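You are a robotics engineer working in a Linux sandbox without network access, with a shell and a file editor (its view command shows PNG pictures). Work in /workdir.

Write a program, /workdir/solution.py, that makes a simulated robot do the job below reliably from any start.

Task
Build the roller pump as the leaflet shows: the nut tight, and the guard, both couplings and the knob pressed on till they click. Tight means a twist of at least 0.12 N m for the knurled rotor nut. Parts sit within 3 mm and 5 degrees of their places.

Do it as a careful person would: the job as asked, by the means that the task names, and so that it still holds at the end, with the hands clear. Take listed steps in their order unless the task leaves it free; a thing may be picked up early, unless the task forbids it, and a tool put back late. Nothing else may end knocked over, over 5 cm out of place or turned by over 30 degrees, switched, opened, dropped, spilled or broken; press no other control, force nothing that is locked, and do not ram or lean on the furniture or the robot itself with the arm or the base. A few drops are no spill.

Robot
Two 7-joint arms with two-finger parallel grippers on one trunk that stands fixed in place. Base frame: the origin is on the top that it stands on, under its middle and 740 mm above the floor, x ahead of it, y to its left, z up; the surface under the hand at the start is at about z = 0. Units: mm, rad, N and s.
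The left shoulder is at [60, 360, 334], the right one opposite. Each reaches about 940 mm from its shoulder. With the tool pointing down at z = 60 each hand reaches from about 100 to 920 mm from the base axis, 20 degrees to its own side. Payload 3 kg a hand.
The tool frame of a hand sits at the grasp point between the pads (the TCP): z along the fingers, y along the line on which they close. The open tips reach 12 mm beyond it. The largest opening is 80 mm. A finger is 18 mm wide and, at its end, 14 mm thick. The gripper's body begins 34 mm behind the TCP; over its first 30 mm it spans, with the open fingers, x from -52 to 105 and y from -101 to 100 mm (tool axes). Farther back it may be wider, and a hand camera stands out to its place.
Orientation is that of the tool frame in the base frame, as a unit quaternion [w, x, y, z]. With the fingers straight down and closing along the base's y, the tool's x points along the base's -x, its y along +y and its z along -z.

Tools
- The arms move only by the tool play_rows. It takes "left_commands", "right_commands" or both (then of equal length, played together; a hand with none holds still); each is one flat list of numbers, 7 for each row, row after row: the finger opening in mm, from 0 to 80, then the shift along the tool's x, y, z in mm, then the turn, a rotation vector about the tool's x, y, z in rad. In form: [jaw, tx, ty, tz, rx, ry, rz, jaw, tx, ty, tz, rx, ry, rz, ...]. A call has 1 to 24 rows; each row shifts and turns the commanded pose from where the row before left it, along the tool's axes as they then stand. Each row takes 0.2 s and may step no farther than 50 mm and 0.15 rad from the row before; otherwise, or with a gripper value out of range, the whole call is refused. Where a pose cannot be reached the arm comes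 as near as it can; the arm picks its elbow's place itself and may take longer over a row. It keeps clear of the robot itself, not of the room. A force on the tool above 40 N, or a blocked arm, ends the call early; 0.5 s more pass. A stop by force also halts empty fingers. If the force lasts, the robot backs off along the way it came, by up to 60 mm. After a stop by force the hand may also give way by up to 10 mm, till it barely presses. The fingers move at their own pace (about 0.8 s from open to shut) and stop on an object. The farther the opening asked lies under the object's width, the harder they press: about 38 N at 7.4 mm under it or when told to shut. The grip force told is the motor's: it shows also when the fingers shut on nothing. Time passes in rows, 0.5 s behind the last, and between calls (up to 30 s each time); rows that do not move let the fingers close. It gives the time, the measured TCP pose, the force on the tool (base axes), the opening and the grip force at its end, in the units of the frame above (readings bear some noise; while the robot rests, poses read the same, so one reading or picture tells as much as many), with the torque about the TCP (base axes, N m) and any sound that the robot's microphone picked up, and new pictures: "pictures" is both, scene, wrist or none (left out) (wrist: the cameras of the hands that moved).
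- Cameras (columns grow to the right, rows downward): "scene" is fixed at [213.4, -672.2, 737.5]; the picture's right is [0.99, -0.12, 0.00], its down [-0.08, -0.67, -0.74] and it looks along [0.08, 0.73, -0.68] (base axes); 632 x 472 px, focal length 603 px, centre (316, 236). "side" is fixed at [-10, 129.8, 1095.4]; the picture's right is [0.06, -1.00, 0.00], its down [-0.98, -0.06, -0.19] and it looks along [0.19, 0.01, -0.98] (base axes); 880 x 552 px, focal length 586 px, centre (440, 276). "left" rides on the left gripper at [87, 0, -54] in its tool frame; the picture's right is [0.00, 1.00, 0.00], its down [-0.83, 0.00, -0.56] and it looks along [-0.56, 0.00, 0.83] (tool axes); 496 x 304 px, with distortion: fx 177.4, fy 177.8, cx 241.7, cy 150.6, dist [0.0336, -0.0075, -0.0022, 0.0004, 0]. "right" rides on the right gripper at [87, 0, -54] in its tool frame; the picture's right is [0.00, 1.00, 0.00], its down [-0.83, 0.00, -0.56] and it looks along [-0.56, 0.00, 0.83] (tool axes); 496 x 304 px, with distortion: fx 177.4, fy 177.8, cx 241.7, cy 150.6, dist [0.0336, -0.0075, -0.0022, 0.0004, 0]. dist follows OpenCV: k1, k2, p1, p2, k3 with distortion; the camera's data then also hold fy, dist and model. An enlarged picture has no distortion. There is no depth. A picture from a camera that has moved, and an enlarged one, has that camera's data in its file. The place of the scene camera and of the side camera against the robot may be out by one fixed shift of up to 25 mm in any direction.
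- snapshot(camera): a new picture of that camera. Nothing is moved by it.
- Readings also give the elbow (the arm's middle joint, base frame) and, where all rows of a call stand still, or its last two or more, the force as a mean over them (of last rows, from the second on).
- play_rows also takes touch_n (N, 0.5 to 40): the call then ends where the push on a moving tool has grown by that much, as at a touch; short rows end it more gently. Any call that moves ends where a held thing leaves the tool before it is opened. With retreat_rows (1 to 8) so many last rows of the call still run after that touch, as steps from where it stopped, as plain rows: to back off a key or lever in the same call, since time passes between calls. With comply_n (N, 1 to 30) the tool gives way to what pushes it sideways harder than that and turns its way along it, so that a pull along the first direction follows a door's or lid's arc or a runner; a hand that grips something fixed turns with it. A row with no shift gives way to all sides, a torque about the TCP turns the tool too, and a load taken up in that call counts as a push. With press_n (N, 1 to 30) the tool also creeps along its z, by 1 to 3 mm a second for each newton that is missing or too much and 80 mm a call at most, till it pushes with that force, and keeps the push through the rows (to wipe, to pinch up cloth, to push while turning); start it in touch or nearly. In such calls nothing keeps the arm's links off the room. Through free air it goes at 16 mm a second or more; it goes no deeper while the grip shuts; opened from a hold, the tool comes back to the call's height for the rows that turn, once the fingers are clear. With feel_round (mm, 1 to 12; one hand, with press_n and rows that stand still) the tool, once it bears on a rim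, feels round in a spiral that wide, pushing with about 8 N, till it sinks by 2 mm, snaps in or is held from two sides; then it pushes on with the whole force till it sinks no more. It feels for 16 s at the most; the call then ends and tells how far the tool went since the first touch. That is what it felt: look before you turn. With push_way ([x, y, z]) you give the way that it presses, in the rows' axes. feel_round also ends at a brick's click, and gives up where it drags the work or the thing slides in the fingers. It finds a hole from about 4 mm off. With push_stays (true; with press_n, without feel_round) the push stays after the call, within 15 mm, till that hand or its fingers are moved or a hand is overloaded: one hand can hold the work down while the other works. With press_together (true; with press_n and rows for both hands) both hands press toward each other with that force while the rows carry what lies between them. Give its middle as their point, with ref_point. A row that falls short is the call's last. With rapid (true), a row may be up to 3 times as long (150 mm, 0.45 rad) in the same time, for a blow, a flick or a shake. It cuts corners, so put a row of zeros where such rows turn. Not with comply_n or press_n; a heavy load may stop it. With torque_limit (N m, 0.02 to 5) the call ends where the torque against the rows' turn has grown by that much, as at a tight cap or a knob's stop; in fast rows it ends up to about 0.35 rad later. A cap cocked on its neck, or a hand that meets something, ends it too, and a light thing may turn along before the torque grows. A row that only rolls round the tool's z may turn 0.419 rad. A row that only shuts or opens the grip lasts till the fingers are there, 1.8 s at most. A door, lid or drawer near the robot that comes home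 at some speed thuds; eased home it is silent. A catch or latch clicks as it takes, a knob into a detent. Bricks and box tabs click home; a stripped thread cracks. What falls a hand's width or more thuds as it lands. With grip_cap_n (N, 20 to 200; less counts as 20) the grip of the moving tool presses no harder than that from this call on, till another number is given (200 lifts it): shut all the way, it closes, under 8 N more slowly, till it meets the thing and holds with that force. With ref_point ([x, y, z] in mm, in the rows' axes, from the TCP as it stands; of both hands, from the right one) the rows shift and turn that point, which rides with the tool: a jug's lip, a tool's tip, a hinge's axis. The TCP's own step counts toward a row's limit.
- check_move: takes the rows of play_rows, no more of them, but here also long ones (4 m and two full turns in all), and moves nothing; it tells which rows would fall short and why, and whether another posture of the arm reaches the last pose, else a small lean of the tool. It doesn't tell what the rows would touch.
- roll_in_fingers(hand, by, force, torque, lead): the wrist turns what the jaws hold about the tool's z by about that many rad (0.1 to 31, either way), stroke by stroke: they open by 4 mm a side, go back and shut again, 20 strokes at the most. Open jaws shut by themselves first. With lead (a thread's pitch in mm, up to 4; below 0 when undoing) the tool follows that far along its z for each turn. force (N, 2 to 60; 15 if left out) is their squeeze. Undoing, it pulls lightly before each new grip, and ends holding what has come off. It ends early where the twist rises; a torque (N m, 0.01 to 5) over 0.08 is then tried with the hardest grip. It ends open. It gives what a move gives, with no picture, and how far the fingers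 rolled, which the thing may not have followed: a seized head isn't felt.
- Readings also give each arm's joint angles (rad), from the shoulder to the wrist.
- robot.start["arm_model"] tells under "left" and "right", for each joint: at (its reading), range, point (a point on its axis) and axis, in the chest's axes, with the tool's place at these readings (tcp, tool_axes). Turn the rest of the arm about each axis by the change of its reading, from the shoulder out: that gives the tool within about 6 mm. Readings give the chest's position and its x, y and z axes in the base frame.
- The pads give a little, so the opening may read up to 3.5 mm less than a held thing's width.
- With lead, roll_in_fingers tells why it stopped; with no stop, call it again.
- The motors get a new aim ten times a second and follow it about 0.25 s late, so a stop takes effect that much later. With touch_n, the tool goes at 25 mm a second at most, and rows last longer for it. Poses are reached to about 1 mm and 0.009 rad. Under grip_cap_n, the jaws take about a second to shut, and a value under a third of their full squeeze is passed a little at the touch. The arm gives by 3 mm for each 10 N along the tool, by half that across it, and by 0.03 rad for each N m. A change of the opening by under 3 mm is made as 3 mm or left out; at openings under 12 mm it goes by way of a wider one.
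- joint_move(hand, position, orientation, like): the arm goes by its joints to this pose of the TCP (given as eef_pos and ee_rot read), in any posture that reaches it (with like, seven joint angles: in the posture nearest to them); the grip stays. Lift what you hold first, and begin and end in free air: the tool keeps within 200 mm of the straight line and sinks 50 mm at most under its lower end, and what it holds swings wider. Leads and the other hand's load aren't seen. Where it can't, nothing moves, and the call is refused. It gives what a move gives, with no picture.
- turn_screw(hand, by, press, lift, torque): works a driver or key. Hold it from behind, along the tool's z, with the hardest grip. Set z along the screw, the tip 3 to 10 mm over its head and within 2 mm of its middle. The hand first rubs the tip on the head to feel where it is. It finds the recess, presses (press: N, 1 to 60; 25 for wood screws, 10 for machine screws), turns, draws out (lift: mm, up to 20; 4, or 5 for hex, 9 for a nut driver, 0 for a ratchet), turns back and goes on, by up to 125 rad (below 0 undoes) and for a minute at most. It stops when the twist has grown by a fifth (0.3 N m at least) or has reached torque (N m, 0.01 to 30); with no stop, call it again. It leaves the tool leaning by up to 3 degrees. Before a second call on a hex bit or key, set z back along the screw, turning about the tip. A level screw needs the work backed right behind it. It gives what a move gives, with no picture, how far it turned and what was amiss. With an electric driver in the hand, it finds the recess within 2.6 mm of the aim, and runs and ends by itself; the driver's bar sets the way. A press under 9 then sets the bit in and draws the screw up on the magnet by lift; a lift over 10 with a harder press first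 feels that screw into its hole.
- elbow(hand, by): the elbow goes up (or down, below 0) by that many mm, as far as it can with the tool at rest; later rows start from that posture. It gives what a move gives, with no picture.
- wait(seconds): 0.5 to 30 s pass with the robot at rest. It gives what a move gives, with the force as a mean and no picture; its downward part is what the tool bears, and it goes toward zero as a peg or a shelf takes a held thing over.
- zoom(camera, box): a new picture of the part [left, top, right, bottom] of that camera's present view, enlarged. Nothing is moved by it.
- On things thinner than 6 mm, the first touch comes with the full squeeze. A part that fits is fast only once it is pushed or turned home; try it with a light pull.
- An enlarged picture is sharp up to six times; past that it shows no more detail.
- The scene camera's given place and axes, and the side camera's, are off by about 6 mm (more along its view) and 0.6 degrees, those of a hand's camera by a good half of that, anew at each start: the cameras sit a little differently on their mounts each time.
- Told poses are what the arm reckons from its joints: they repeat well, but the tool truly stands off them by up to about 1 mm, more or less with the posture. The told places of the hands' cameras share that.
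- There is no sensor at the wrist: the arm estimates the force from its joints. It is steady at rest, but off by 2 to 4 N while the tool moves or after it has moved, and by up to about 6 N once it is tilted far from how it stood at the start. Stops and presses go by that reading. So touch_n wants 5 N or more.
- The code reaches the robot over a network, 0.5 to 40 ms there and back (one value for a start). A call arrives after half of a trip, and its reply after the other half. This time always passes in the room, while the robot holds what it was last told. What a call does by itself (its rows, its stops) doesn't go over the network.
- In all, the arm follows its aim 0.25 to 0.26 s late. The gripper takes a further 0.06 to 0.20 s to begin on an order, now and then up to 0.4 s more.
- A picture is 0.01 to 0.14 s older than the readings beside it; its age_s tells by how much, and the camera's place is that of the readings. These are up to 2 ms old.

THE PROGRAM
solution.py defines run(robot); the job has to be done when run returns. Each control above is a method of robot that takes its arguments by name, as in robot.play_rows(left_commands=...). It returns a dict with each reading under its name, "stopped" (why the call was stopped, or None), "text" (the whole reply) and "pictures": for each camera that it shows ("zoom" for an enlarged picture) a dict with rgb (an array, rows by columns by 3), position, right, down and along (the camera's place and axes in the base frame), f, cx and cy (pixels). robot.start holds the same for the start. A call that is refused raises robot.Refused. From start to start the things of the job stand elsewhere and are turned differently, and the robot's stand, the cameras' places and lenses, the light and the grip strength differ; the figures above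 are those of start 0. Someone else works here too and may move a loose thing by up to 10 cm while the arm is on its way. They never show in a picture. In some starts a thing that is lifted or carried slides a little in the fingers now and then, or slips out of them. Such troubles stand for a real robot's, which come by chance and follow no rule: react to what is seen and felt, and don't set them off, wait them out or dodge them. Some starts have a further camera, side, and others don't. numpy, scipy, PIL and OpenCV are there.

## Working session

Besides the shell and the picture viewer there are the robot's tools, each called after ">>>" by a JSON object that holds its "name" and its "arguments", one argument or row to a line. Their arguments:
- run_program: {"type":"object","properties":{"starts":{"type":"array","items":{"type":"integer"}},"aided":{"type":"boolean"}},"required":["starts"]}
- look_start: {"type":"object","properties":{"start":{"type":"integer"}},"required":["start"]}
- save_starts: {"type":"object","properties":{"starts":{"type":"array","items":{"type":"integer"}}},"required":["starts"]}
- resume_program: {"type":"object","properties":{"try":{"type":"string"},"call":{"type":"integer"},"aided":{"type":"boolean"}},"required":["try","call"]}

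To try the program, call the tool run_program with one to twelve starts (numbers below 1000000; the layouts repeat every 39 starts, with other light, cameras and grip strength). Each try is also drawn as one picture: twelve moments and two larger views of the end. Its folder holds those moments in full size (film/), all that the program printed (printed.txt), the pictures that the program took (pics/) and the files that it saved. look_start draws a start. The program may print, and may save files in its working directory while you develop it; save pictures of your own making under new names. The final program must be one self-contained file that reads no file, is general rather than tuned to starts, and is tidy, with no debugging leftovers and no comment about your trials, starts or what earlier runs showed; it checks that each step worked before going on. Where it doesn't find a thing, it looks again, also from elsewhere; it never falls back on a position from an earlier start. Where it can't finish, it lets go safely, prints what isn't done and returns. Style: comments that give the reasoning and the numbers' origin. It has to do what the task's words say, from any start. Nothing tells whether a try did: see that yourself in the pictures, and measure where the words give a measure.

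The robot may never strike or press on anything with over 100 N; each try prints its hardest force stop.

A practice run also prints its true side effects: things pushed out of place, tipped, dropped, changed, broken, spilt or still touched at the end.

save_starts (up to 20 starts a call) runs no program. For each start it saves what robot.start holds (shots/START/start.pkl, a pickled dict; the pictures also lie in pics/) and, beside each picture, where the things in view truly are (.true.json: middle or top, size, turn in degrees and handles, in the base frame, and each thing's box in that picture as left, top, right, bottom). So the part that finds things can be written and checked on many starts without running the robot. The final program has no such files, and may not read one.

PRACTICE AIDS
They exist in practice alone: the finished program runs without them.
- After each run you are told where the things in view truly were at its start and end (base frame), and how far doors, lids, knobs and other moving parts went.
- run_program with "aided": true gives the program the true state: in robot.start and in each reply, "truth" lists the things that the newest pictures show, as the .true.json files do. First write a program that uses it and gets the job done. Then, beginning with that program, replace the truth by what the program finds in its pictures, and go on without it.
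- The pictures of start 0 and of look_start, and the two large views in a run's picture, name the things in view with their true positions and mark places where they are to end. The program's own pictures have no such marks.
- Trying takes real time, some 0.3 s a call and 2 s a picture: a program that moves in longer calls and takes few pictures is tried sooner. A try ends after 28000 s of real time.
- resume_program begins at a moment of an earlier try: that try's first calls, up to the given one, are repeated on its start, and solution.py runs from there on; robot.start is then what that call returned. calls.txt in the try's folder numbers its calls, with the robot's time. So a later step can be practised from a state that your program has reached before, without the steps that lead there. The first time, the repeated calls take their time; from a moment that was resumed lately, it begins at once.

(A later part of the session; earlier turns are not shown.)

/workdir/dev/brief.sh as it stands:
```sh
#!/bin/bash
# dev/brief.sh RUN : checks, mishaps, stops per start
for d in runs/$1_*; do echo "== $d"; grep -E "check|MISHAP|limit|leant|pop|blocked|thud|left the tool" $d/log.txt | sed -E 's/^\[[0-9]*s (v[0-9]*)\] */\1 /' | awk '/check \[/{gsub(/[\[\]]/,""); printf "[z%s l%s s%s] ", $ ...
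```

>>> {"name": "run_program", "arguments": {
  "starts": [58,54]
}}

```text
start 58: the program ran to its end; ended at 1002 s after 624 calls; force stops 3, the hardest at 40 N; side effects: none; picture: runs/051_start58/film.png
truly, at the start (base frame, mm): pump rotor middle [128.0, -143.0, 16.0], turned -116.0 degrees; nylon roller middle [26.0, 207.0, 9.0], turned -101.0 degrees; nylon roller middle [338.0, 68.0, 9.0], turned -117.0 degrees; nylon roller middle [336.0, 159.0, 9.0], turned 50.0 degrees; nylon roller middle [244.0, 158.0, 9.0], turned 35.0 degrees; rotor plate middle [192.0, 282.0, 4.0], turned 8.0 degrees; hose cassette middle [362.0, -36.0, 25.0], turned 147.0 degrees; knurled rotor nut middle [314.0, 270.0, 7.0], turned -4.0 degrees; rotor guard middle [481.0, -220.0, 12.0], turned -64.0 degrees; inlet coupling middle [406.0, 91.0, 9.0], turned 75.0 degrees; outlet coupling middle [321.0, -166.0, 9.0], turned -118.0 degrees; speed knob middle [243.0, -257.0, 9.0], turned 133.0 degrees; pump leaflet middle [557.0, 132.0, 133.0], turned -92.0 degrees; thumb nut middle [310.0, 505.0, 9.0], turned 90.0 degrees; reading knob middle [385.0, 590.0, 9.0], turned 90.0 degrees; thumb nut middle [310.0, 570.0, 9.0], turned 90.0 degrees
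truly, at the end (base frame, mm): pump rotor middle [225.0, 22.0, 64.0], turned -89.0 degrees; nylon roller middle [241.0, 39.0, 65.0], turned 81.0 degrees; nylon roller middle [208.0, 5.0, 65.0], turned 78.0 degrees; nylon roller middle [207.0, 38.0, 65.0], turned 113.0 degrees; rotor plate middle [225.0, 23.0, 78.0], turned -180.0 degrees; hose cassette middle [224.0, 8.0, 71.0], turned -90.0 degrees; knurled rotor nut middle [225.0, 22.0, 90.0], turned -34.0 degrees; rotor guard middle [224.0, 21.0, 93.0], turned -63.0 degrees; inlet coupling middle [209.0, -40.0, 101.0], turned -147.0 degrees; outlet coupling middle [240.0, -40.0, 101.0], turned -46.0 degrees; speed knob middle [189.0, -72.0, 57.0], turned 163.0 degrees; filtered sample flask middle [240.0, -755.0, 9.0], turned -95.0 degrees; meter chassis middle [225.0, 800.0, 32.0], turned -90.0 degrees; pond sample flask middle [140.0, -755.0, 9.0], turned -86.0 degrees; meter cover middle [355.0, 800.0, 23.0], turned -90.0 degrees; main board middle [225.0, 625.0, 25.0], turned -90.0 degrees

start 54: the program ran to its end; ended at 1072 s after 684 calls; force stops 4, the hardest at 48 N; side effects: none; picture: runs/051_start54/film.png
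truly, at the start (base frame, mm): pump rotor middle [300.0, 117.0, 16.0], turned 140.0 degrees; nylon roller middle [355.0, 237.0, 9.0], turned 93.0 degrees; nylon roller middle [421.0, 161.0, 9.0], turned -67.0 degrees; nylon roller middle [354.0, 40.0, 9.0], turned 39.0 degrees; nylon roller middle [245.0, 393.0, 9.0], turned -9.0 degrees; rotor plate middle [152.0, 240.0, 4.0], turned -9.0 degrees; hose cassette middle [380.0, -57.0, 25.0], turned -96.0 degrees; knurled rotor nut middle [226.0, 149.0, 7.0], turned 72.0 degrees; rotor guard middle [289.0, -368.0, 12.0], turned -52.0 degrees; inlet coupling middle [232.0, -198.0, 9.0], turned -178.0 degrees; outlet coupling middle [107.0, 2.0, 9.0], turned 121.0 degrees; speed knob middle [68.0, -205.0, 9.0], turned -161.0 degrees; pump leaflet middle [569.0, -50.0, 133.0], turned -90.0 degrees
truly, at the end (base frame, mm): pump rotor middle [225.0, -28.0, 64.0], turned 0.0 degrees; nylon roller middle [242.0, -45.0, 65.0], turned 121.0 degrees; nylon roller middle [209.0, -11.0, 65.0], turned -82.0 degrees; nylon roller middle [242.0, -11.0, 65.0], turned -173.0 degrees; nylon roller middle [209.0, -45.0, 65.0], turned -136.0 degrees; rotor plate middle [226.0, -28.0, 78.0], turned 90.0 degrees; hose cassette middle [225.0, -42.0, 71.0], turned -90.0 degrees; knurled rotor nut middle [225.0, -28.0, 90.0], turned 42.0 degrees; rotor guard middle [225.0, -29.0, 93.0], turned -52.0 degrees; inlet coupling middle [210.0, -90.0, 101.0], turned -138.0 degrees; outlet coupling middle [241.0, -90.0, 102.0], turned -19.0 degrees; speed knob middle [189.0, -122.0, 57.0], turned -161.0 degrees; filtered sample flask middle [240.0, -805.0, 9.0], turned -95.0 degrees; meter cover middle [355.0, 750.0, 23.0], turned -90.0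 degrees; pond sample flask middle [140.0, -805.0, 9.0], turned -86.0 degrees; white sample box inner wall middle [190.0, -932.0, 2.0], turned to -0.0 degrees (shut 90.0, open 0.0)
truly, parts that move: white sample box inner wall turns from 90 (shut) to 0 (open) degrees: -0 at the start, -0 to -0 on the way, -0 at the end; white sample box wall top turns from 90 (shut) to 0 (open) degrees: -0 at the start, -0 to -0 on the way, -0 at the end; white sample box right front ear turns from 90 (shut) to 0 (open) degrees: -0 at the start, -0 to -0 on the way, -0 at the end
Trying again: the rotor was not between the fingers.
Trying again: the rotor is the other way up.
```

```bash
cd /workdir && dev/brief.sh 051 && grep -n -E "rolled|stop" runs/051_*/log.txt | cut -c1-220 | head -40
```

```text
== runs/051_start54

v24 MISHAP the rotor was not between the fingers

v35 MISHAP the rotor is the other way up
[z-0.3 l0.03 s0.86] [z1. l0.03 s0.92] [z0.42 l0.03 s0.85] [z0.61 l0.03 s0.87] [z0.52 l0.03 s0.86] [z-0.2 l0.03 s1.00] 
v83 #386 roll_in_fingers [224.9, -29.5, 104.1] head pan, tilt: [0.079, 1.148] | stopped: the force on the tool passed its limit at 40 N (the readings are from after the s

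v83 #388 roll_in_fingers [225.2, -28.5, 103.6] head pan, tilt: [0.079, 1.148] | stopped: the force on the tool passed its limit at 40 N (the readings are from after the s

v83 #390 roll_in_fingers [223.9, -30.1, 102.8] head pan, tilt: [0.079, 1.148] | stopped: the force on the tool passed its limit at 48 N (the readings are from after the s

v83 #392 roll_in_fingers [225.3, -27.6, 101.1] head pan, tilt: [0.079, 1.148] | stopped: the force on the tool passed its limit at 40 N (the readings are from after the s
[z0.55 l0.03 s0.85] [z0.13 l0.06 s0.83] [z0.08 l0.24 s0.92] [z0.2 l0.05 s0.85] [z1.29 l0.60 s0.90] [z0.23 l0.17 s0.77] 
== runs/051_start58
[z-0.53 l0.01 s0.74] [z0.3 l0.03 s0.82] [z0.59 l0.03 s0.82] [z-0.48 l0.03 s0.67] [z0.44 l0.03 s0.80] [z-0.13 l0.03 s0.97] [z-0.31 l0.03 s0.69] [z-0.32 l0.01 s0.77] 
v93 #458 play_rows [225.3, 21.2, 102.0] heard: snap | stop 3 (left hand): the force on the tool passed its limit at 40 N (the readings are from after the stop)
[z1.63 l0.76 s0.77] [z-0.08 l0.37 s0.82] [z0.13 l0.29 s0.92] 
v106 #552 play_rows [380.2, 183.1, 12.9] stop 1 (left hand): the force on the tool passed its limit at 40 N (the readings are from after the stop)

v106 #553 play_rows [380.9, 181.7, 12.2] stop 1 (left hand): the force on the tool passed its limit at 40 N (the readings are from after the stop)
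[z-0.76 l0.81 s0.67] 
runs/051_start54/log.txt:309:[474s v60]     #271 play_rows [208.1, -46.4, 93.8] head pan, tilt: [0.079, 1.148] | stop 5 (right hand): touch
runs/051_start54/log.txt:447:[656s v83]     #383 play_rows [225.2, -29.7, 107.9] head pan, tilt: [0.079, 1.148] | stop 5 (right hand): touch
runs/051_start54/log.txt:451:[662s v83]     #386 roll_in_fingers [224.9, -29.5, 104.1] head pan, tilt: [0.079, 1.148] | stopped: the force on the tool passed its limit at 40 N (the readings are from after the stop) | fin
runs/051_start54/log.txt:452:[662s v83]   rolled [ 0.19 -0.59  3.14] 22.90 [-0.02, -0.03, -0.02]
runs/051_start54/log.txt:454:[677s v83]     #388 roll_in_fingers [225.2, -28.5, 103.6] head pan, tilt: [0.079, 1.148] | stopped: the force on the tool passed its limit at 40 N (the readings are from after the stop) | fin
runs/051_start54/log.txt:455:[677s v83]   rolled [-0.63 -0.23  2.64] 22.90 [-0.18, -0.25, -0.01]
runs/051_start54/log.txt:457:[693s v83]     #390 roll_in_fingers [223.9, -30.1, 102.8] head pan, tilt: [0.079, 1.148] | stopped: the force on the tool passed its limit at 48 N (the readings are from after the stop) | fin
runs/051_start54/log.txt:458:[693s v83]   rolled [-0.12 -1.7   1.84] 22.90 [-0.07, -0.22, -0.02]
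runs/051_start54/log.txt:459:[694s v83]     #391 play_rows [223.9, -30.0, 102.8] head pan, tilt: [0.079, 1.148] | stop 1 (right hand): touch
runs/051_start54/log.txt:460:[708s v83]     #392 roll_in_fingers [225.3, -27.6, 101.1] head pan, tilt: [0.079, 1.148] | stopped: the force on the tool passed its limit at 40 N (the readings are from after the stop) | fin
runs/051_start54/log.txt:461:[708s v83]   rolled [-0.55  1.02  0.14] 22.90 [-0.12, 0.04, -0.03]
runs/051_start54/log.txt:463:[768s v83]     #394 roll_in_fingers [226.1, -28.6, 100.6] head pan, tilt: [0.079, 1.148] | fingers rolled: 17.628 | strokes: 7
runs/051_start54/log.txt:464:[768s v83]   rolled [ 1.15  0.09 -0.37] 35.60 [-0.09, -0.09, 0.04]
runs/051_start54/log.txt:466:[843s v83]     #396 roll_in_fingers [225.4, -28.1, 100.5] head pan, tilt: [0.079, 1.148] | fingers rolled: 9.913 | strokes: 7 | stopped: the twist at the wrist rose to the torque asked for
runs/051_start54/log.txt:467:[843s v83]   rolled [-0.67 -0.03 -0.46] 35.60 [-0.18, 0.04, -0.19]
runs/051_start54/log.txt:660:[1073s v102]     #532 play_rows [359.3, 147.3, 17.2] head pan, tilt: [0.079, 1.148] | stop 10 (left hand): touch
runs/051_start54/log.txt:695:[1139s v116]     #570 play_rows [247.1, -94.3, 107.4] head pan, tilt: [0.079, 1.148] | stop 5 (right hand): touch
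runs/051_start54/log.txt:802:[1305s v133]     #659 play_rows [203.5, -94.0, 107.5] head pan, tilt: [0.079, 1.148] | stop 6 (left hand): touch
runs/051_start58/log.txt:39:[192s v27]     #103 play_rows [225.4, 22.4, 70.6] stop 10 (left hand): touch
runs/051_start58/log.txt:71:[304s v37]     #163 play_rows [207.6, 5.6, 92.8] stop 6 (right hand): touch
runs/051_start58/log.txt:79:[318s v37]     #171 play_rows [208.5, 5.7, 71.2] stop 9 (right hand): touch
runs/051_start58/log.txt:126:[512s v59]     #274 play_rows [240.2, 39.3, 92.5] stop 6 (right hand): touch
runs/051_start58/log.txt:148:[584s v62]     #311 play_rows [402.9, -480.3, 21.9] stop 8 (right hand): touch
runs/051_start58/log.txt:185:[703s v82]     #389 play_rows [224.7, 22.5, 106.7] stop 6 (right hand): touch
runs/051_start58/log.txt:187:[765s v82]     #392 roll_in_fingers [224.5, 22.1, 100.4] fingers rolled: 17.977 | strokes: 7
runs/051_start58/log.txt:188:[765s v82]   rolled [-0.25  0.14 -0.28] 36.70 [-0.06, -0.25, -0.03]
runs/051_start58/log.txt:189:[834s v82]     #394 roll_in_fingers [224.3, 22.7, 100.1] fingers rolled: 15.708 | strokes: 6
runs/051_start58/log.txt:190:[834s v82]   rolled [-0.77  0.32 -0.58] 35.60 [0.25, -0.23, 0.02]
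runs/051_start58/log.txt:191:[875s v82]     #396 roll_in_fingers [225.3, 22.1, 100.7] fingers rolled: 3.648 | strokes: 4 | stopped: the twist at the wrist rose to the torque asked for
runs/051_start58/log.txt:192:[875s v82]   rolled [0.72 0.56 0.02] 36.00 [-0.2, -0.2, -0.03]
runs/051_start58/log.txt:223:[992s v93]     #454 play_rows [225.8, 21.0, 103.1] stop 5 (left hand): touch
runs/051_start58/log.txt:228:[1000s v93]     #458 play_rows [225.3, 21.2, 102.0] heard: snap | stop 3 (left hand): the force on the tool passed its limit at 40 N (the readings are from after the stop)
runs/051_start58/log.txt:272:[1103s v103]     #521 play_rows [245.4, -44.4, 106.6] stop 6 (left hand): touch
runs/051_start58/log.txt:296:[1179s v106]     #552 play_rows [380.2, 183.1, 12.9] stop 1 (left hand): the force on the tool passed its limit at 40 N (the readings are from after the stop)
runs/051_start58/log.txt:297:[1180s v106]     #553 play_rows [380.9, 181.7, 12.2] stop 1 (left hand): the force on the tool passed its limit at 40 N (the readings are from after the stop)
runs/051_start58/log.txt:315:[1247s v120]     #600 play_rows [204.7, -44.2, 107.5] stop 6 (left hand): touch
```

```bash
cd /workdir && sed -n 436,468p runs/051_start54/log.txt | cut -c1-330; echo; sed -n 176,194p runs/051_start58/log.txt | cut -c1-250; echo; sed -n 286,302p runs/051_start58/log.txt | cut -c1-250; cat dev/dump.py
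```

```text
[642s v81]     #375 play_rows [226.4, 147.8, 18.4] head pan, tilt: [0.079, 1.148]
[642s v81]   gripped 22.90 [ 0.52  0.72  0.65  2.17 -0.89  0.55 -0.5 ]
[643s v81]     #376 play_rows [225.7, 147.8, 78.5] head pan, tilt: [0.079, 1.148]
[644s v81]    go right [225.38 -29.08 130.91] 0.19 rows
[647s v81]     #378 play_rows [225.6, -30.1, 131.1] head pan, tilt: [0.079, 1.148]
[648s v82]   measure 30.30 held [-0.02 -0.04  0.  ] 0.03 0.72
[648s v82]   host [-0.04  0.05  0.04] 0.00 0.00 0.96
[650s v82]     #380 play_rows [225.5, -29.0, 119.9] head pan, tilt: [0.079, 1.148]
[651s v83]   measure 19.00 held [ 0.   -0.01  0.01] 0.02 0.67
[651s v83]   host [0.09 0.14 0.1 ] 0.00 0.00 0.95
[653s v83]     #382 play_rows [225.2, -28.2, 115.4] head pan, tilt: [0.079, 1.148]
[656s v83]     #383 play_rows [225.2, -29.7, 107.9] head pan, tilt: [0.079, 1.148] | stop 5 (right hand): touch
[656s v83]   passed 12.10 [ 0.3  -0.75  6.94] [-0.8  1.5 -0.1]
[657s v83]     #384 play_rows [225.2, -29.7, 107.9] head pan, tilt: [0.079, 1.148]
[658s v83]     #385 play_rows [225.2, -28.1, 102.2] head pan, tilt: [0.079, 1.148]
[662s v83]     #386 roll_in_fingers [224.9, -29.5, 104.1] head pan, tilt: [0.079, 1.148] | stopped: the force on the tool passed its limit at 40 N (the readings are from after the stop) | fingers rolled: 0.541 | strokes: 1
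[662s v83]   rolled [ 0.19 -0.59  3.14] 22.90 [-0.02, -0.03, -0.02]
[664s v83]     #387 play_rows [225.4, -28.1, 102.4] head pan, tilt: [0.079, 1.148]
[677s v83]     #388 roll_in_fingers [225.2, -28.5, 103.6] head pan, tilt: [0.079, 1.148] | stopped: the force on the tool passed its limit at 40 N (the readings are from after the stop) | fingers rolled: 1.745 | strokes: 2
[677s v83]   rolled [-0.63 -0.23  2.64] 22.90 [-0.18, -0.25, -0.01]
[678s v83]     #389 play_rows [225.4, -28.8, 102.6] head pan, tilt: [0.079, 1.148]
[693s v83]     #390 roll_in_fingers [223.9, -30.1, 102.8] head pan, tilt: [0.079, 1.148] | stopped: the force on the tool passed its limit at 48 N (the readings are from after the stop) | fingers rolled: 4.538 | strokes: 3
[693s v83]   rolled [-0.12 -1.7   1.84] 22.90 [-0.07, -0.22, -0.02]
[694s v83]     #391 play_rows [223.9, -30.0, 102.8] head pan, tilt: [0.079, 1.148] | stop 1 (right hand): touch
[708s v83]     #392 roll_in_fingers [225.3, -27.6, 101.1] head pan, tilt: [0.079, 1.148] | stopped: the force on the tool passed its limit at 40 N (the readings are from after the stop) | fingers rolled: 2.409 | strokes: 2
[708s v83]   rolled [-0.55  1.02  0.14] 22.90 [-0.12, 0.04, -0.03]
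[709s v83]     #393 play_rows [225.0, -28.6, 102.5] head pan, tilt: [0.079, 1.148]
[768s v83]     #394 roll_in_fingers [226.1, -28.6, 100.6] head pan, tilt: [0.079, 1.148] | fingers rolled: 17.628 | strokes: 7
[768s v83]   rolled [ 1.15  0.09 -0.37] 35.60 [-0.09, -0.09, 0.04]
[770s v83]     #395 play_rows [224.9, -28.7, 102.2] head pan, tilt: [0.079, 1.148]
[843s v83]     #396 roll_in_fingers [225.4, -28.1, 100.5] head pan, tilt: [0.079, 1.148] | fingers rolled: 9.913 | strokes: 7 | stopped: the twist at the wrist rose to the torque asked for
[843s v83]   rolled [-0.67 -0.03 -0.46] 35.60 [-0.18, 0.04, -0.19]
[844s v83]     #397 play_rows [225.4, -28.1, 100.5] head pan, tilt: [0.079, 1.148]

[684s v79]   hover [-0.84 -1.    0.  ] 0.72
[684s v79]   flipped 0.40
[688s v80]   down [ 0.06  0.01 -0.07] [0.69, 0.51] [-0.12  0.06 -0.3 ]
[689s v80]   gripped 22.70 [ 0.53  1.11  0.81  1.57 -0.96  0.91 -0.67]
[690s v80]    go right [224.67  22.56 130.76] 0.00 rows
[696s v81]   measure 29.40 held [ 0.04 -0.06  0.1 ] 0.07 0.70
[696s v81]   host [-0.03 -0.32 -0.13] -0.00 -0.00 0.98
[699s v82]   measure 18.30 held [ 0.   -0.03  0.01] 0.02 0.67
[699s v82]   host [-0.18  0.02  0.04] 0.00 0.00 0.96
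[703s v82]     #389 play_rows [224.7, 22.5, 106.7] stop 6 (right hand): touch
[703s v82]   passed 12.10 [0.11 0.32 6.02] [ 0.5 -0.9 -0.8]
[765s v82]     #392 roll_in_fingers [224.5, 22.1, 100.4] fingers rolled: 17.977 | strokes: 7
[765s v82]   rolled [-0.25  0.14 -0.28] 36.70 [-0.06, -0.25, -0.03]
[834s v82]     #394 roll_in_fingers [224.3, 22.7, 100.1] fingers rolled: 15.708 | strokes: 6
[834s v82]   rolled [-0.77  0.32 -0.58] 35.60 [0.25, -0.23, 0.02]
[875s v82]     #396 roll_in_fingers [225.3, 22.1, 100.7] fingers rolled: 3.648 | strokes: 4 | stopped: the twist at the wrist rose to the torque asked for
[875s v82]   rolled [0.72 0.56 0.02] 36.00 [-0.2, -0.2, -0.03]
[879s v83]   check [-0.02  0.32 -0.31] 0.03 0.69 True
[879s v83] cassette

[1147s v104]   check [0.01 0.24 0.13] 0.29 0.92 True
[1147s v104] inlet coupling
[1147s v104]   plan none 0
[1147s v104]   plan none 0
[1150s v104]   plan left 5.11 5.23 [406.07  92.55   8.35] [389.32 170.63   8.72] 30.86 3.00 0.00
[1153s v104]    go left [407.45  91.1   93.4 ] 0.00 rows
[1157s v105]   hover [-0.31 -1.17  0.  ] 0.69
[1162s v106]   down [-0.28  0.24  0.54] [0.72, 0.68] [-0.23  0.32 -0.1 ]
[1164s v106]   gripped 29.50 [ 0.16  0.48  0.36  2.49 -0.75  0.25  0.7 ]
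[1165s v106]    go left [381.45 181.61  73.23] 0.12 rows
[1179s v106]     #552 play_rows [380.2, 183.1, 12.9] stop 1 (left hand): the force on the tool passed its limit at 40 N (the readings are from after the stop)
[1180s v106]     #553 play_rows [380.9, 181.7, 12.2] stop 1 (left hand): the force on the tool passed its limit at 40 N (the readings are from after the stop)
[1182s v106] inlet coupling
[1183s v106]    go left [410. 230. 420.] 0.02 rows
[1187s v111]    swing left 0.00 0.00 2
[1191s v111]    go right [ 410. -230.  420.] 0.02 rows
[1198s v116] loose inl378,182L:0.75
import pickle, time, os, sys
np.set_printoptions(precision=2, suppress=True, linewidth=200)
_DUMPS = [0]; TAG = ['']; _T0 = time.time(); STATE = {}
def DUMP(arm, view, picture, **extra):
    _DUMPS[0] += 1
    pickle.dump(dict(picture=picture, tool=view.tool, mount=arm.camera.mount, told=arm.camera.told, side=arm.side, width=arm.width, tag=TAG[0], joints=arm.joints, **STATE, **extra), open(f'v{_DUMPS[0]:03d}.pkl', 'wb'))
    view.number = _DUMPS[0]
def note(*args):
    args = [f'{a:.2f}' if isinstance(a, float) else a for a in args]
    with open('log.txt', 'a') as f: print(f'[{time.time() - _T0:.0f}s v{_DUMPS[0]}]', *args, file=f)
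def SHORT(text):
    return ' | '.join(l.strip() for l in text.split('\n') if l.strip() and not l.startswith(('left_', 'right_', 'chest', 'clock')))[:420]
import re as _re
def SHORT(text):
    text = _re.sub(r"(left|right) joints allow a turn[^\n]*", '', text)
    text = _re.sub(r"stops so far[^\n]*", '', text)
    text = _re.sub(r"; the commanded pose [^\n]*", '', text).replace('the force on the tool changed by as much as was asked', 'touch').replace('stopped in row', 'stop')
    return ' | '.join(l.strip() for l in text.split('\n') if l.strip() and not l.startswith(('left_', 'right_', 'chest', 'clock')))[:300]
class Proxy:
    def __init__(self, robot):
        self._robot, self.calls, self.start, self.Refused = robot, 0, robot.start, robot.Refused
    def __getattr__(self, name):
        def call(**kw):
            self.calls += 1
            reply = getattr(self._robot, name)(**kw)
            text = SHORT(reply['text'])
            if name not in ('zoom', 'check_move', 'snapshot') and text:
                side = kw.get('hand') or ('left' if 'left_commands' in kw else 'right')
                note(f'    #{self.calls}', name, reply.get(side + '_eef_pos'), text)
            if name not in ('zoom', 'check_move', 'snapshot'):
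                side = kw.get('hand') or ('left' if 'left_commands' in kw else 'right')
                rows = np.reshape(kw.get(side + '_commands', [0] * 7), (-1, 7))
                with open('trace.txt', 'a') as f: print(self.calls, name[:4], side[0], len(rows), rows[:, 1:4].sum(0), reply[side + '_eef_pos'], 'F', reply.get(side + '_mean force', reply[side + '_force']), 'w', reply[side + '_gripper_width'], rows[-1, 0].round(1), 'q', np.round(reply[side + '_joint angles'], 2), text[:90], file=f)
            if name == 'check_move' and STATE.get('why') and 'fall short' in text: note('    check', text)
            return reply
        return call
def CHECKPOINT(job, k):
    things = lambda ts: [(t.kind.name, t.place, t.score) for t in ts]
    state = dict(calls=job.robot.calls, k=k, fixed=[p for _, p in job.fixed[1:]], base=[job.base[a] for a in job.arms], loose=things(job.loose), built=things(job.built), bare=job.bare, busy=job.busy and job.busy.side,
                 arms=[dict(mount=a.camera.mount, told=a.camera.told, aim=a.aim, jaw=a.jaw) for a in job.arms], start=job.robot.start and {
                     **{n: v for n, v in job.robot.start.items() if n != 'pictures'}, 'pictures': {s: {**job.robot.start['pictures'][s], 'rgb': np.zeros((304, 496, 0))} for s in ('left', 'right')}})
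    pickle.dump(state, open(f'state{k:02d}.pkl', 'wb'))
def RESTORE(robot, blob):
    import base64
    state = pickle.loads(base64.b64decode(blob)); proxy = Proxy(robot); proxy.start = state['start']; proxy.calls = state['calls']
    job = Job(proxy); kinds = {k.name: k for k in [base, *PARTS]}
    reply = proxy.wait(seconds=0.5)
    job.fixed = [wall(state['fixed'])] + [(LEAFLET, p) for p in state['fixed']]
    job.loose, job.built = ([Thing(kinds[n], p, s) for n, p, s in state[key]] for key in ('loose', 'built'))
    for arm, b, a in zip(job.arms, state['base'], state['arms']):
        job.base[arm] = b; arm.note(reply); arm.camera.mount, arm.camera.told, arm.aim, arm.jaw = a['mount'], a['told'], a['aim'], a['jaw']
    job.errand = job.arms[0], job.arms[0].aim; job.bare = state.get('bare'); job.busy = next((a for a in job.arms if a.side == state.get('busy')), None)
    return job, state['k']
```

```bash
cd /workdir && grep -h -E "roll_in_fingers" runs/049_*/log.txt runs/050_*/log.txt | sed -E 's/head pan, tilt: \[[^]]*\] \| //' | cut -c1-200
```

```text
[736s v70]     #344 roll_in_fingers [225.0, 22.0, 103.1] fingers rolled: 17.977 | strokes: 7
[808s v70]     #345 roll_in_fingers [224.9, 21.9, 99.1] fingers rolled: 15.708 | strokes: 6
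[851s v70]     #346 roll_in_fingers [224.8, 22.1, 98.2] fingers rolled: 4.084 | strokes: 4 | stopped: the twist at the wrist rose to the torque asked for
[635s v58]     #299 roll_in_fingers [275.1, 72.2, 103.3] fingers rolled: 17.977 | strokes: 7
[696s v58]     #300 roll_in_fingers [274.5, 72.1, 101.3] fingers rolled: 15.882 | strokes: 6
[739s v58]     #301 roll_in_fingers [274.6, 72.1, 100.3] fingers rolled: 3.648 | strokes: 4 | stopped: the twist at the wrist rose to the torque asked for
[755s v82]     #387 roll_in_fingers [225.6, -27.8, 102.3] fingers rolled: 18.151 | strokes: 7
[834s v82]     #388 roll_in_fingers [225.0, -27.7, 99.9] fingers rolled: 15.708 | strokes: 6
[874s v82]     #389 roll_in_fingers [226.0, -27.8, 99.2] fingers rolled: 3.473 | strokes: 4 | stopped: the twist at the wrist rose to the torque asked for
[906s v58]     #306 roll_in_fingers [274.8, -128.0, 103.4] fingers rolled: 19.024 | strokes: 7
[1014s v58]     #307 roll_in_fingers [274.6, -127.9, 103.9] fingers rolled: 18.012 | strokes: 8 | stopped: the twist at the wrist rose to the torque asked for
[970s v70]     #326 roll_in_fingers [274.6, 72.6, 102.8] fingers rolled: 17.977 | strokes: 7
[1072s v70]     #327 roll_in_fingers [274.5, 73.0, 98.2] fingers rolled: 19.024 | strokes: 7
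[1098s v70]     #328 roll_in_fingers [274.7, 73.2, 98.2] fingers rolled: 0.384 | strokes: 2 | stopped: the twist at the wrist rose to the torque asked for
[951s v70]     #333 roll_in_fingers [274.7, -127.7, 106.4] fingers rolled: 19.024 | strokes: 7
[1028s v70]     #334 roll_in_fingers [274.7, -127.4, 104.4] fingers rolled: 15.708 | strokes: 6
[1066s v70]     #335 roll_in_fingers [274.5, -127.5, 103.8] fingers rolled: 2.374 | strokes: 3 | stopped: the twist at the wrist rose to the torque asked for
[951s v82]     #372 roll_in_fingers [225.5, -28.7, 108.4] stopped: the force on the tool passed its limit at 50 N (the readings are from after the stop) | fingers rolled: 0.017 | strokes: 1
[1034s v82]     #373 roll_in_fingers [225.2, -28.0, 109.2] fingers rolled: 18.85 | strokes: 7
[1117s v82]     #374 roll_in_fingers [225.7, -28.5, 107.8] fingers rolled: 12.095 | strokes: 7
[1173s v82]     #375 roll_in_fingers [225.2, -28.1, 106.5] fingers rolled: 6.44 | strokes: 5 | stopped: the twist at the wrist rose to the torque asked for
[962s v70]     #324 roll_in_fingers [275.1, -27.8, 103.2] fingers rolled: 19.024 | strokes: 7
[1078s v70]     #325 roll_in_fingers [274.4, -27.6, 101.3] fingers rolled: 18.012 | strokes: 8 | stopped: the twist at the wrist rose to the torque asked for
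[1092s v73]     #367 roll_in_fingers [275.1, 21.1, 103.6] fingers rolled: 17.977 | strokes: 7
[1183s v73]     #368 roll_in_fingers [275.6, 20.9, 100.6] fingers rolled: 15.882 | strokes: 6
[1234s v73]     #369 roll_in_fingers [274.9, 21.2, 99.6] fingers rolled: 3.648 | strokes: 4 | stopped: the twist at the wrist rose to the torque asked for
[855s v58]     #308 roll_in_fingers [275.4, -28.3, 104.0] fingers rolled: 18.151 | strokes: 7
[960s v58]     #309 roll_in_fingers [275.1, -27.8, 101.6] fingers rolled: 18.85 | strokes: 7
[989s v58]     #310 roll_in_fingers [274.7, -27.7, 100.5] fingers rolled: 0.541 | strokes: 2 | stopped: the twist at the wrist rose to the torque asked for
[1130s v82]     #365 roll_in_fingers [275.0, 72.4, 105.8] fingers rolled: 18.85 | strokes: 7
[1214s v82]     #366 roll_in_fingers [274.8, 72.0, 104.9] fingers rolled: 15.708 | strokes: 6
[1268s v82]     #367 roll_in_fingers [274.9, 72.4, 104.8] fingers rolled: 3.211 | strokes: 4 | stopped: the twist at the wrist rose to the torque asked for
[1128s v82]     #362 roll_in_fingers [274.8, -28.2, 103.8] fingers rolled: 18.151 | strokes: 7
[1217s v82]     #363 roll_in_fingers [274.4, -27.9, 99.9] fingers rolled: 15.708 | strokes: 6
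[1273s v82]     #364 roll_in_fingers [274.6, -28.1, 98.8] fingers rolled: 3.648 | strokes: 4 | stopped: the twist at the wrist rose to the torque asked for
[840s v58]     #284 roll_in_fingers [275.4, -27.2, 104.8] fingers rolled: 19.024 | strokes: 7
[916s v58]     #285 roll_in_fingers [275.1, -27.8, 104.1] fingers rolled: 15.708 | strokes: 6
[947s v58]     #286 roll_in_fingers [275.0, -28.2, 103.4] fingers rolled: 2.356 | strokes: 3 | stopped: the twist at the wrist rose to the torque asked for
[857s v70]     #303 roll_in_fingers [274.4, -27.3, 105.5] fingers rolled: 18.151 | strokes: 7
[956s v70]     #304 roll_in_fingers [274.5, -27.3, 101.4] fingers rolled: 18.85 | strokes: 7
[1005s v70]     #305 roll_in_fingers [274.3, -27.0, 101.8] fingers rolled: 3.229 | strokes: 4 | stopped: the twist at the wrist rose to the torque asked for
```

```bash
cd /workdir && awk '$1>=380 && $1<=398' runs/051_start54/trace.txt | cut -c1-200; echo; awk '$1>=366 && $1<=376' runs/050_start54/trace.txt | cut -c1-200; echo; awk '$1>=386 && $1<=397' runs/051_start58/trace.txt | cut -c1-200; grep -n "^38[5-9]\|^39[0-2]" runs/051_start54/calls.txt | cut -c1-400
```

```text
380 play r 4 [-1.07  0.01 12.14] [225.5, -29.0, 119.9] F [0.0, 2.3, 0.4] w 22.9 0.0 q [-0.06 -0.15  1.25  2.81  0.36  0.4  -0.97] head pan, tilt: [0.079, 1.148]
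382 play r 3 [-0.09  0.07  4.34] [225.2, -28.2, 115.4] F [1.4, 1.1, 2.0] w 22.9 0.0 q [-0.11 -0.12  1.29  2.82  0.3   0.37 -0.93] head pan, tilt: [0.079, 1.148]
383 play r 5 [ 0.77 -0.02  7.34] [225.2, -29.7, 107.9] F [-0.8, 1.5, -0.1] w 22.9 0.0 q [-0.22 -0.05  1.37  2.82  0.15  0.33 -0.83] head pan, tilt: [0.079, 1.148] | stop 5 (right hand): touch
384 play r 1 [0. 0. 0.] [225.2, -29.7, 107.9] F [-1.38, 1.63, 0.65] w 36.0 36.0 q [-0.22 -0.05  1.37  2.82  0.15  0.33 -0.82] head pan, tilt: [0.079, 1.148]
385 play r 2 [-1.31 -0.42  5.74] [225.2, -28.1, 102.2] F [-1.1, 0.4, 1.7] w 36.0 36.0 q [-0.22  0.04  1.29  2.82 -0.16  0.31 -0.6 ] head pan, tilt: [0.079, 1.148]
386 roll r 1 [0 0 0] [224.9, -29.5, 104.1] F [0.6, -2.8, 4.4] w 22.9 0 q [-0.24  0.    1.35  2.82  0.01  0.32 -0.07] head pan, tilt: [0.079, 1.148] | stopped: the force on the tool passed its limit at
387 play r 1 [-1.23  0.09  1.94] [225.4, -28.1, 102.4] F [-2.6, 2.1, 1.0] w 23.2 22.9 q [-0.23  0.04  1.31  2.82 -0.13  0.31  0.04] head pan, tilt: [0.079, 1.148]
388 roll r 1 [0 0 0] [225.2, -28.5, 103.6] F [-0.81, 1.4, 2.82] w 22.9 0 q [-0.23  0.02  1.32  2.82 -0.06  0.33 -1.41] head pan, tilt: [0.079, 1.148] | stopped: the force on the tool passed its limit 
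389 play r 1 [-0.01 -0.2   1.44] [225.4, -28.8, 102.6] F [-0.5, 1.0, 0.7] w 23.2 22.9 q [-0.22  0.04  1.3   2.81 -0.11  0.32 -1.38] head pan, tilt: [0.079, 1.148]
390 roll r 1 [0 0 0] [223.9, -30.1, 102.8] F [0.2, 0.2, -2.0] w 22.9 0 q [ 0.06  0.01  1.04  2.82 -0.04  0.32  0.18] head pan, tilt: [0.079, 1.148] | stopped: the force on the tool passed its limit at
391 play r 1 [-2.25 -0.12  0.63] [223.9, -30.0, 102.8] F [0.5, 0.2, 0.8] w 31.9 22.9 q [ 0.06  0.01  1.04  2.82 -0.04  0.32  0.19] head pan, tilt: [0.079, 1.148] | stop 1 (right hand): touch
392 roll r 1 [0 0 0] [225.3, -27.6, 101.1] F [-0.6, 1.3, 1.8] w 22.9 0 q [ 0.1   0.03  0.99  2.81 -0.07  0.32 -0.22] head pan, tilt: [0.079, 1.148] | stopped: the force on the tool passed its limit at
393 play r 1 [ 0.73 -0.13 -1.06] [225.0, -28.6, 102.5] F [-1.2, 1.3, 2.0] w 23.2 22.9 q [ 0.1   0.02  1.    2.81 -0.04  0.33 -0.24] head pan, tilt: [0.079, 1.148]
394 roll r 1 [0 0 0] [226.1, -28.6, 100.6] F [-0.1, -1.0, 2.11] w 35.6 0 q [0.48 0.02 0.62 2.82 0.01 0.31 1.65] head pan, tilt: [0.079, 1.148] | fingers rolled: 17.628 | strokes: 7
395 play r 1 [ 0.85 -0.2  -1.55] [224.9, -28.7, 102.2] F [-0.6, -0.6, 1.0] w 35.6 35.6 q [0.48 0.01 0.62 2.82 0.02 0.31 1.64] head pan, tilt: [0.079, 1.148]
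396 roll r 1 [0 0 0] [225.4, -28.1, 100.5] F [-0.43, 1.61, 0.74] w 35.6 0 q [ 0.46  0.02  0.64  2.82 -0.03  0.31 -1.92] head pan, tilt: [0.079, 1.148] | fingers rolled: 9.913 | strokes: 7 | stopped: t
397 play r 1 [0. 0. 0.] [225.4, -28.1, 100.5] F [-0.44, 1.67, 0.66] w 35.6 35.6 q [ 0.46  0.02  0.64  2.82 -0.03  0.31 -1.92] head pan, tilt: [0.079, 1.148]
398 play r 3 [ -0.21   0.08 -35.  ] [225.0, -28.7, 135.7] F [1.1, 1.6, 0.4] w 35.6 35.6 q [ 0.51 -0.13  0.64  2.82  0.2   0.44 -2.08] head pan, tilt: [0.079, 1.148]

366 play r 9 [ 0.79 -0.02 35.37] [225.0, -29.2, 107.3] F [-0.1, 0.8, 1.7] w 30.1 30.0 q [-0.28 -0.06  1.43  2.82  0.16  0.34 -0.83] head pan, tilt: [0.079, 1.148]
367 play r 1 [0. 0. 0.] [225.1, -29.3, 107.2] F [-0.77, 0.04, 2.78] w 22.9 0.0 q [-0.28 -0.05  1.43  2.82  0.16  0.34 -0.84] head pan, tilt: [0.079, 1.148]
368 play r 4 [-0.74 -0.5   6.87] [225.0, -29.1, 106.8] F [1.0, 2.6, 0.9] w 22.9 0.0 q [-0.3  -0.05  1.44  2.82  0.15  0.34 -0.83] head pan, tilt: [0.079, 1.148] | stop 2 (right hand): touch
369 play r 4 [-0. -0.  1.] [225.0, -29.1, 106.8] F [0.0, 2.49, 0.85] w 22.9 0.0 q [-0.3  -0.05  1.44  2.82  0.15  0.34 -0.83] head pan, tilt: [0.079, 1.148]
370 play r 4 [-0. -0.  1.] [225.4, -28.8, 106.1] F [-7.98, -9.13, 19.56] w 22.9 0.0 q [-0.34 -0.03  1.47  2.81  0.09  0.34 -0.79] head pan, tilt: [0.079, 1.148]
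371 play r 1 [-0.18 -0.46 -0.8 ] [225.4, -28.8, 106.1] F [-8.1, -9.2, 19.4] w 22.9 0.0 q [-0.34 -0.03  1.47  2.81  0.09  0.34 -0.79] head pan, tilt: [0.079, 1.148]
372 roll r 1 [0 0 0] [225.5, -28.7, 108.4] F [-1.1, 4.8, -0.6] w 22.9 0 q [-0.29 -0.06  1.44  2.8   0.19  0.38 -0.79] head pan, tilt: [0.079, 1.148] | stopped: the force on the tool passed its limit a
373 roll r 1 [0 0 0] [225.2, -28.0, 109.2] F [1.17, 1.51, 0.4] w 36.6 0 q [-0.09 -0.03  1.22  2.8   0.14  0.38  2.07] head pan, tilt: [0.079, 1.148] | fingers rolled: 18.85 | strokes: 7
374 roll r 1 [0 0 0] [225.7, -28.5, 107.8] F [0.06, 0.27, 1.25] w 35.6 0 q [ 0.36 -0.01  0.76  2.8   0.06  0.37  1.95] head pan, tilt: [0.079, 1.148] | fingers rolled: 12.095 | strokes: 7
375 roll r 1 [0 0 0] [225.2, -28.1, 106.5] F [1.05, 1.11, 1.56] w 35.6 0 q [ 0.48  0.    0.63  2.79  0.03  0.38 -1.94] head pan, tilt: [0.079, 1.148] | fingers rolled: 6.44 | strokes: 5 | stopped: the
376 play r 1 [0. 0. 0.] [225.3, -28.1, 106.5] F [0.96, 1.13, 1.55] w 35.6 35.6 q [ 0.48  0.    0.63  2.79  0.03  0.38 -1.94] head pan, tilt: [0.079, 1.148]

386 play r 3 [-0.16 -0.24 11.37] [224.6, 23.0, 118.9] F [-1.3, 0.5, -0.5] w 22.7 0.0 q [-0.28  0.34  1.32  2.64 -0.68  0.52 -0.18] 
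388 play r 2 [0.68 0.41 3.62] [224.8, 21.7, 115.3] F [-1.4, 0.7, -0.7] w 22.7 0.0 q [-0.26  0.34  1.3   2.64 -0.69  0.52 -0.18] 
389 play r 6 [-0.62  0.27  7.52] [224.7, 22.5, 106.7] F [0.5, -0.9, -0.8] w 22.7 0.0 q [-0.18  0.35  1.22  2.63 -0.73  0.5  -0.15] stop 6 (right hand): touch
390 play r 1 [0. 0. 0.] [224.3, 22.7, 106.7] F [-1.15, 0.22, -0.06] w 35.6 36.0 q [-0.18  0.35  1.22  2.63 -0.73  0.5  -0.15] 
391 play r 2 [ 0.64 -0.06  4.3 ] [224.5, 22.5, 103.3] F [-1.2, 0.4, 0.5] w 35.6 36.0 q [-0.16  0.36  1.19  2.63 -0.75  0.5  -0.14] 
392 roll r 1 [0 0 0] [224.5, 22.1, 100.4] F [-0.86, 0.4, -1.18] w 36.7 0 q [ 0.68  0.12  0.45  2.68 -0.16  0.34  1.74] fingers rolled: 17.977 | strokes: 7
393 play r 1 [ 0.    0.03 -2.  ] [224.8, 22.3, 102.6] F [-0.5, 0.4, -2.0] w 36.7 36.7 q [ 0.68  0.12  0.46  2.68 -0.15  0.35  1.73] 
394 roll r 1 [0 0 0] [224.3, 22.7, 100.1] F [-0.41, -1.14, -1.63] w 35.6 0 q [ 0.78  0.12  0.36  2.67 -0.11  0.35  1.71] fingers rolled: 15.708 | strokes: 6
395 play r 1 [-0.44 -0.44 -2.3 ] [224.9, 22.5, 102.4] F [-1.2, -0.6, -1.3] w 35.6 35.6 q [ 0.78  0.11  0.36  2.67 -0.1   0.36  1.7 ] 
396 roll r 1 [0 0 0] [225.3, 22.1, 100.7] F [-0.74, 1.01, -0.04] w 36.0 0 q [ 0.34  0.16  0.77  2.67 -0.29  0.36 -1.4 ] fingers rolled: 3.648 | strokes: 4 | stopped: the twist at the wrist rose to the
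397 play r 1 [0. 0. 0.] [225.3, 22.1, 100.7] F [-0.84, 1.05, -0.07] w 36.0 36.0 q [ 0.34  0.16  0.77  2.67 -0.29  0.36 -1.4 ] 
385:385 521.7 s play_rows
386:386 526.2 s roll_in_fingers
387:387 527.6 s play_rows
388:388 540.9 s roll_in_fingers
389:389 542.3 s play_rows
390:390 558.7 s roll_in_fingers
391:391 559.5 s play_rows
392:392 573.5 s roll_in_fingers
```

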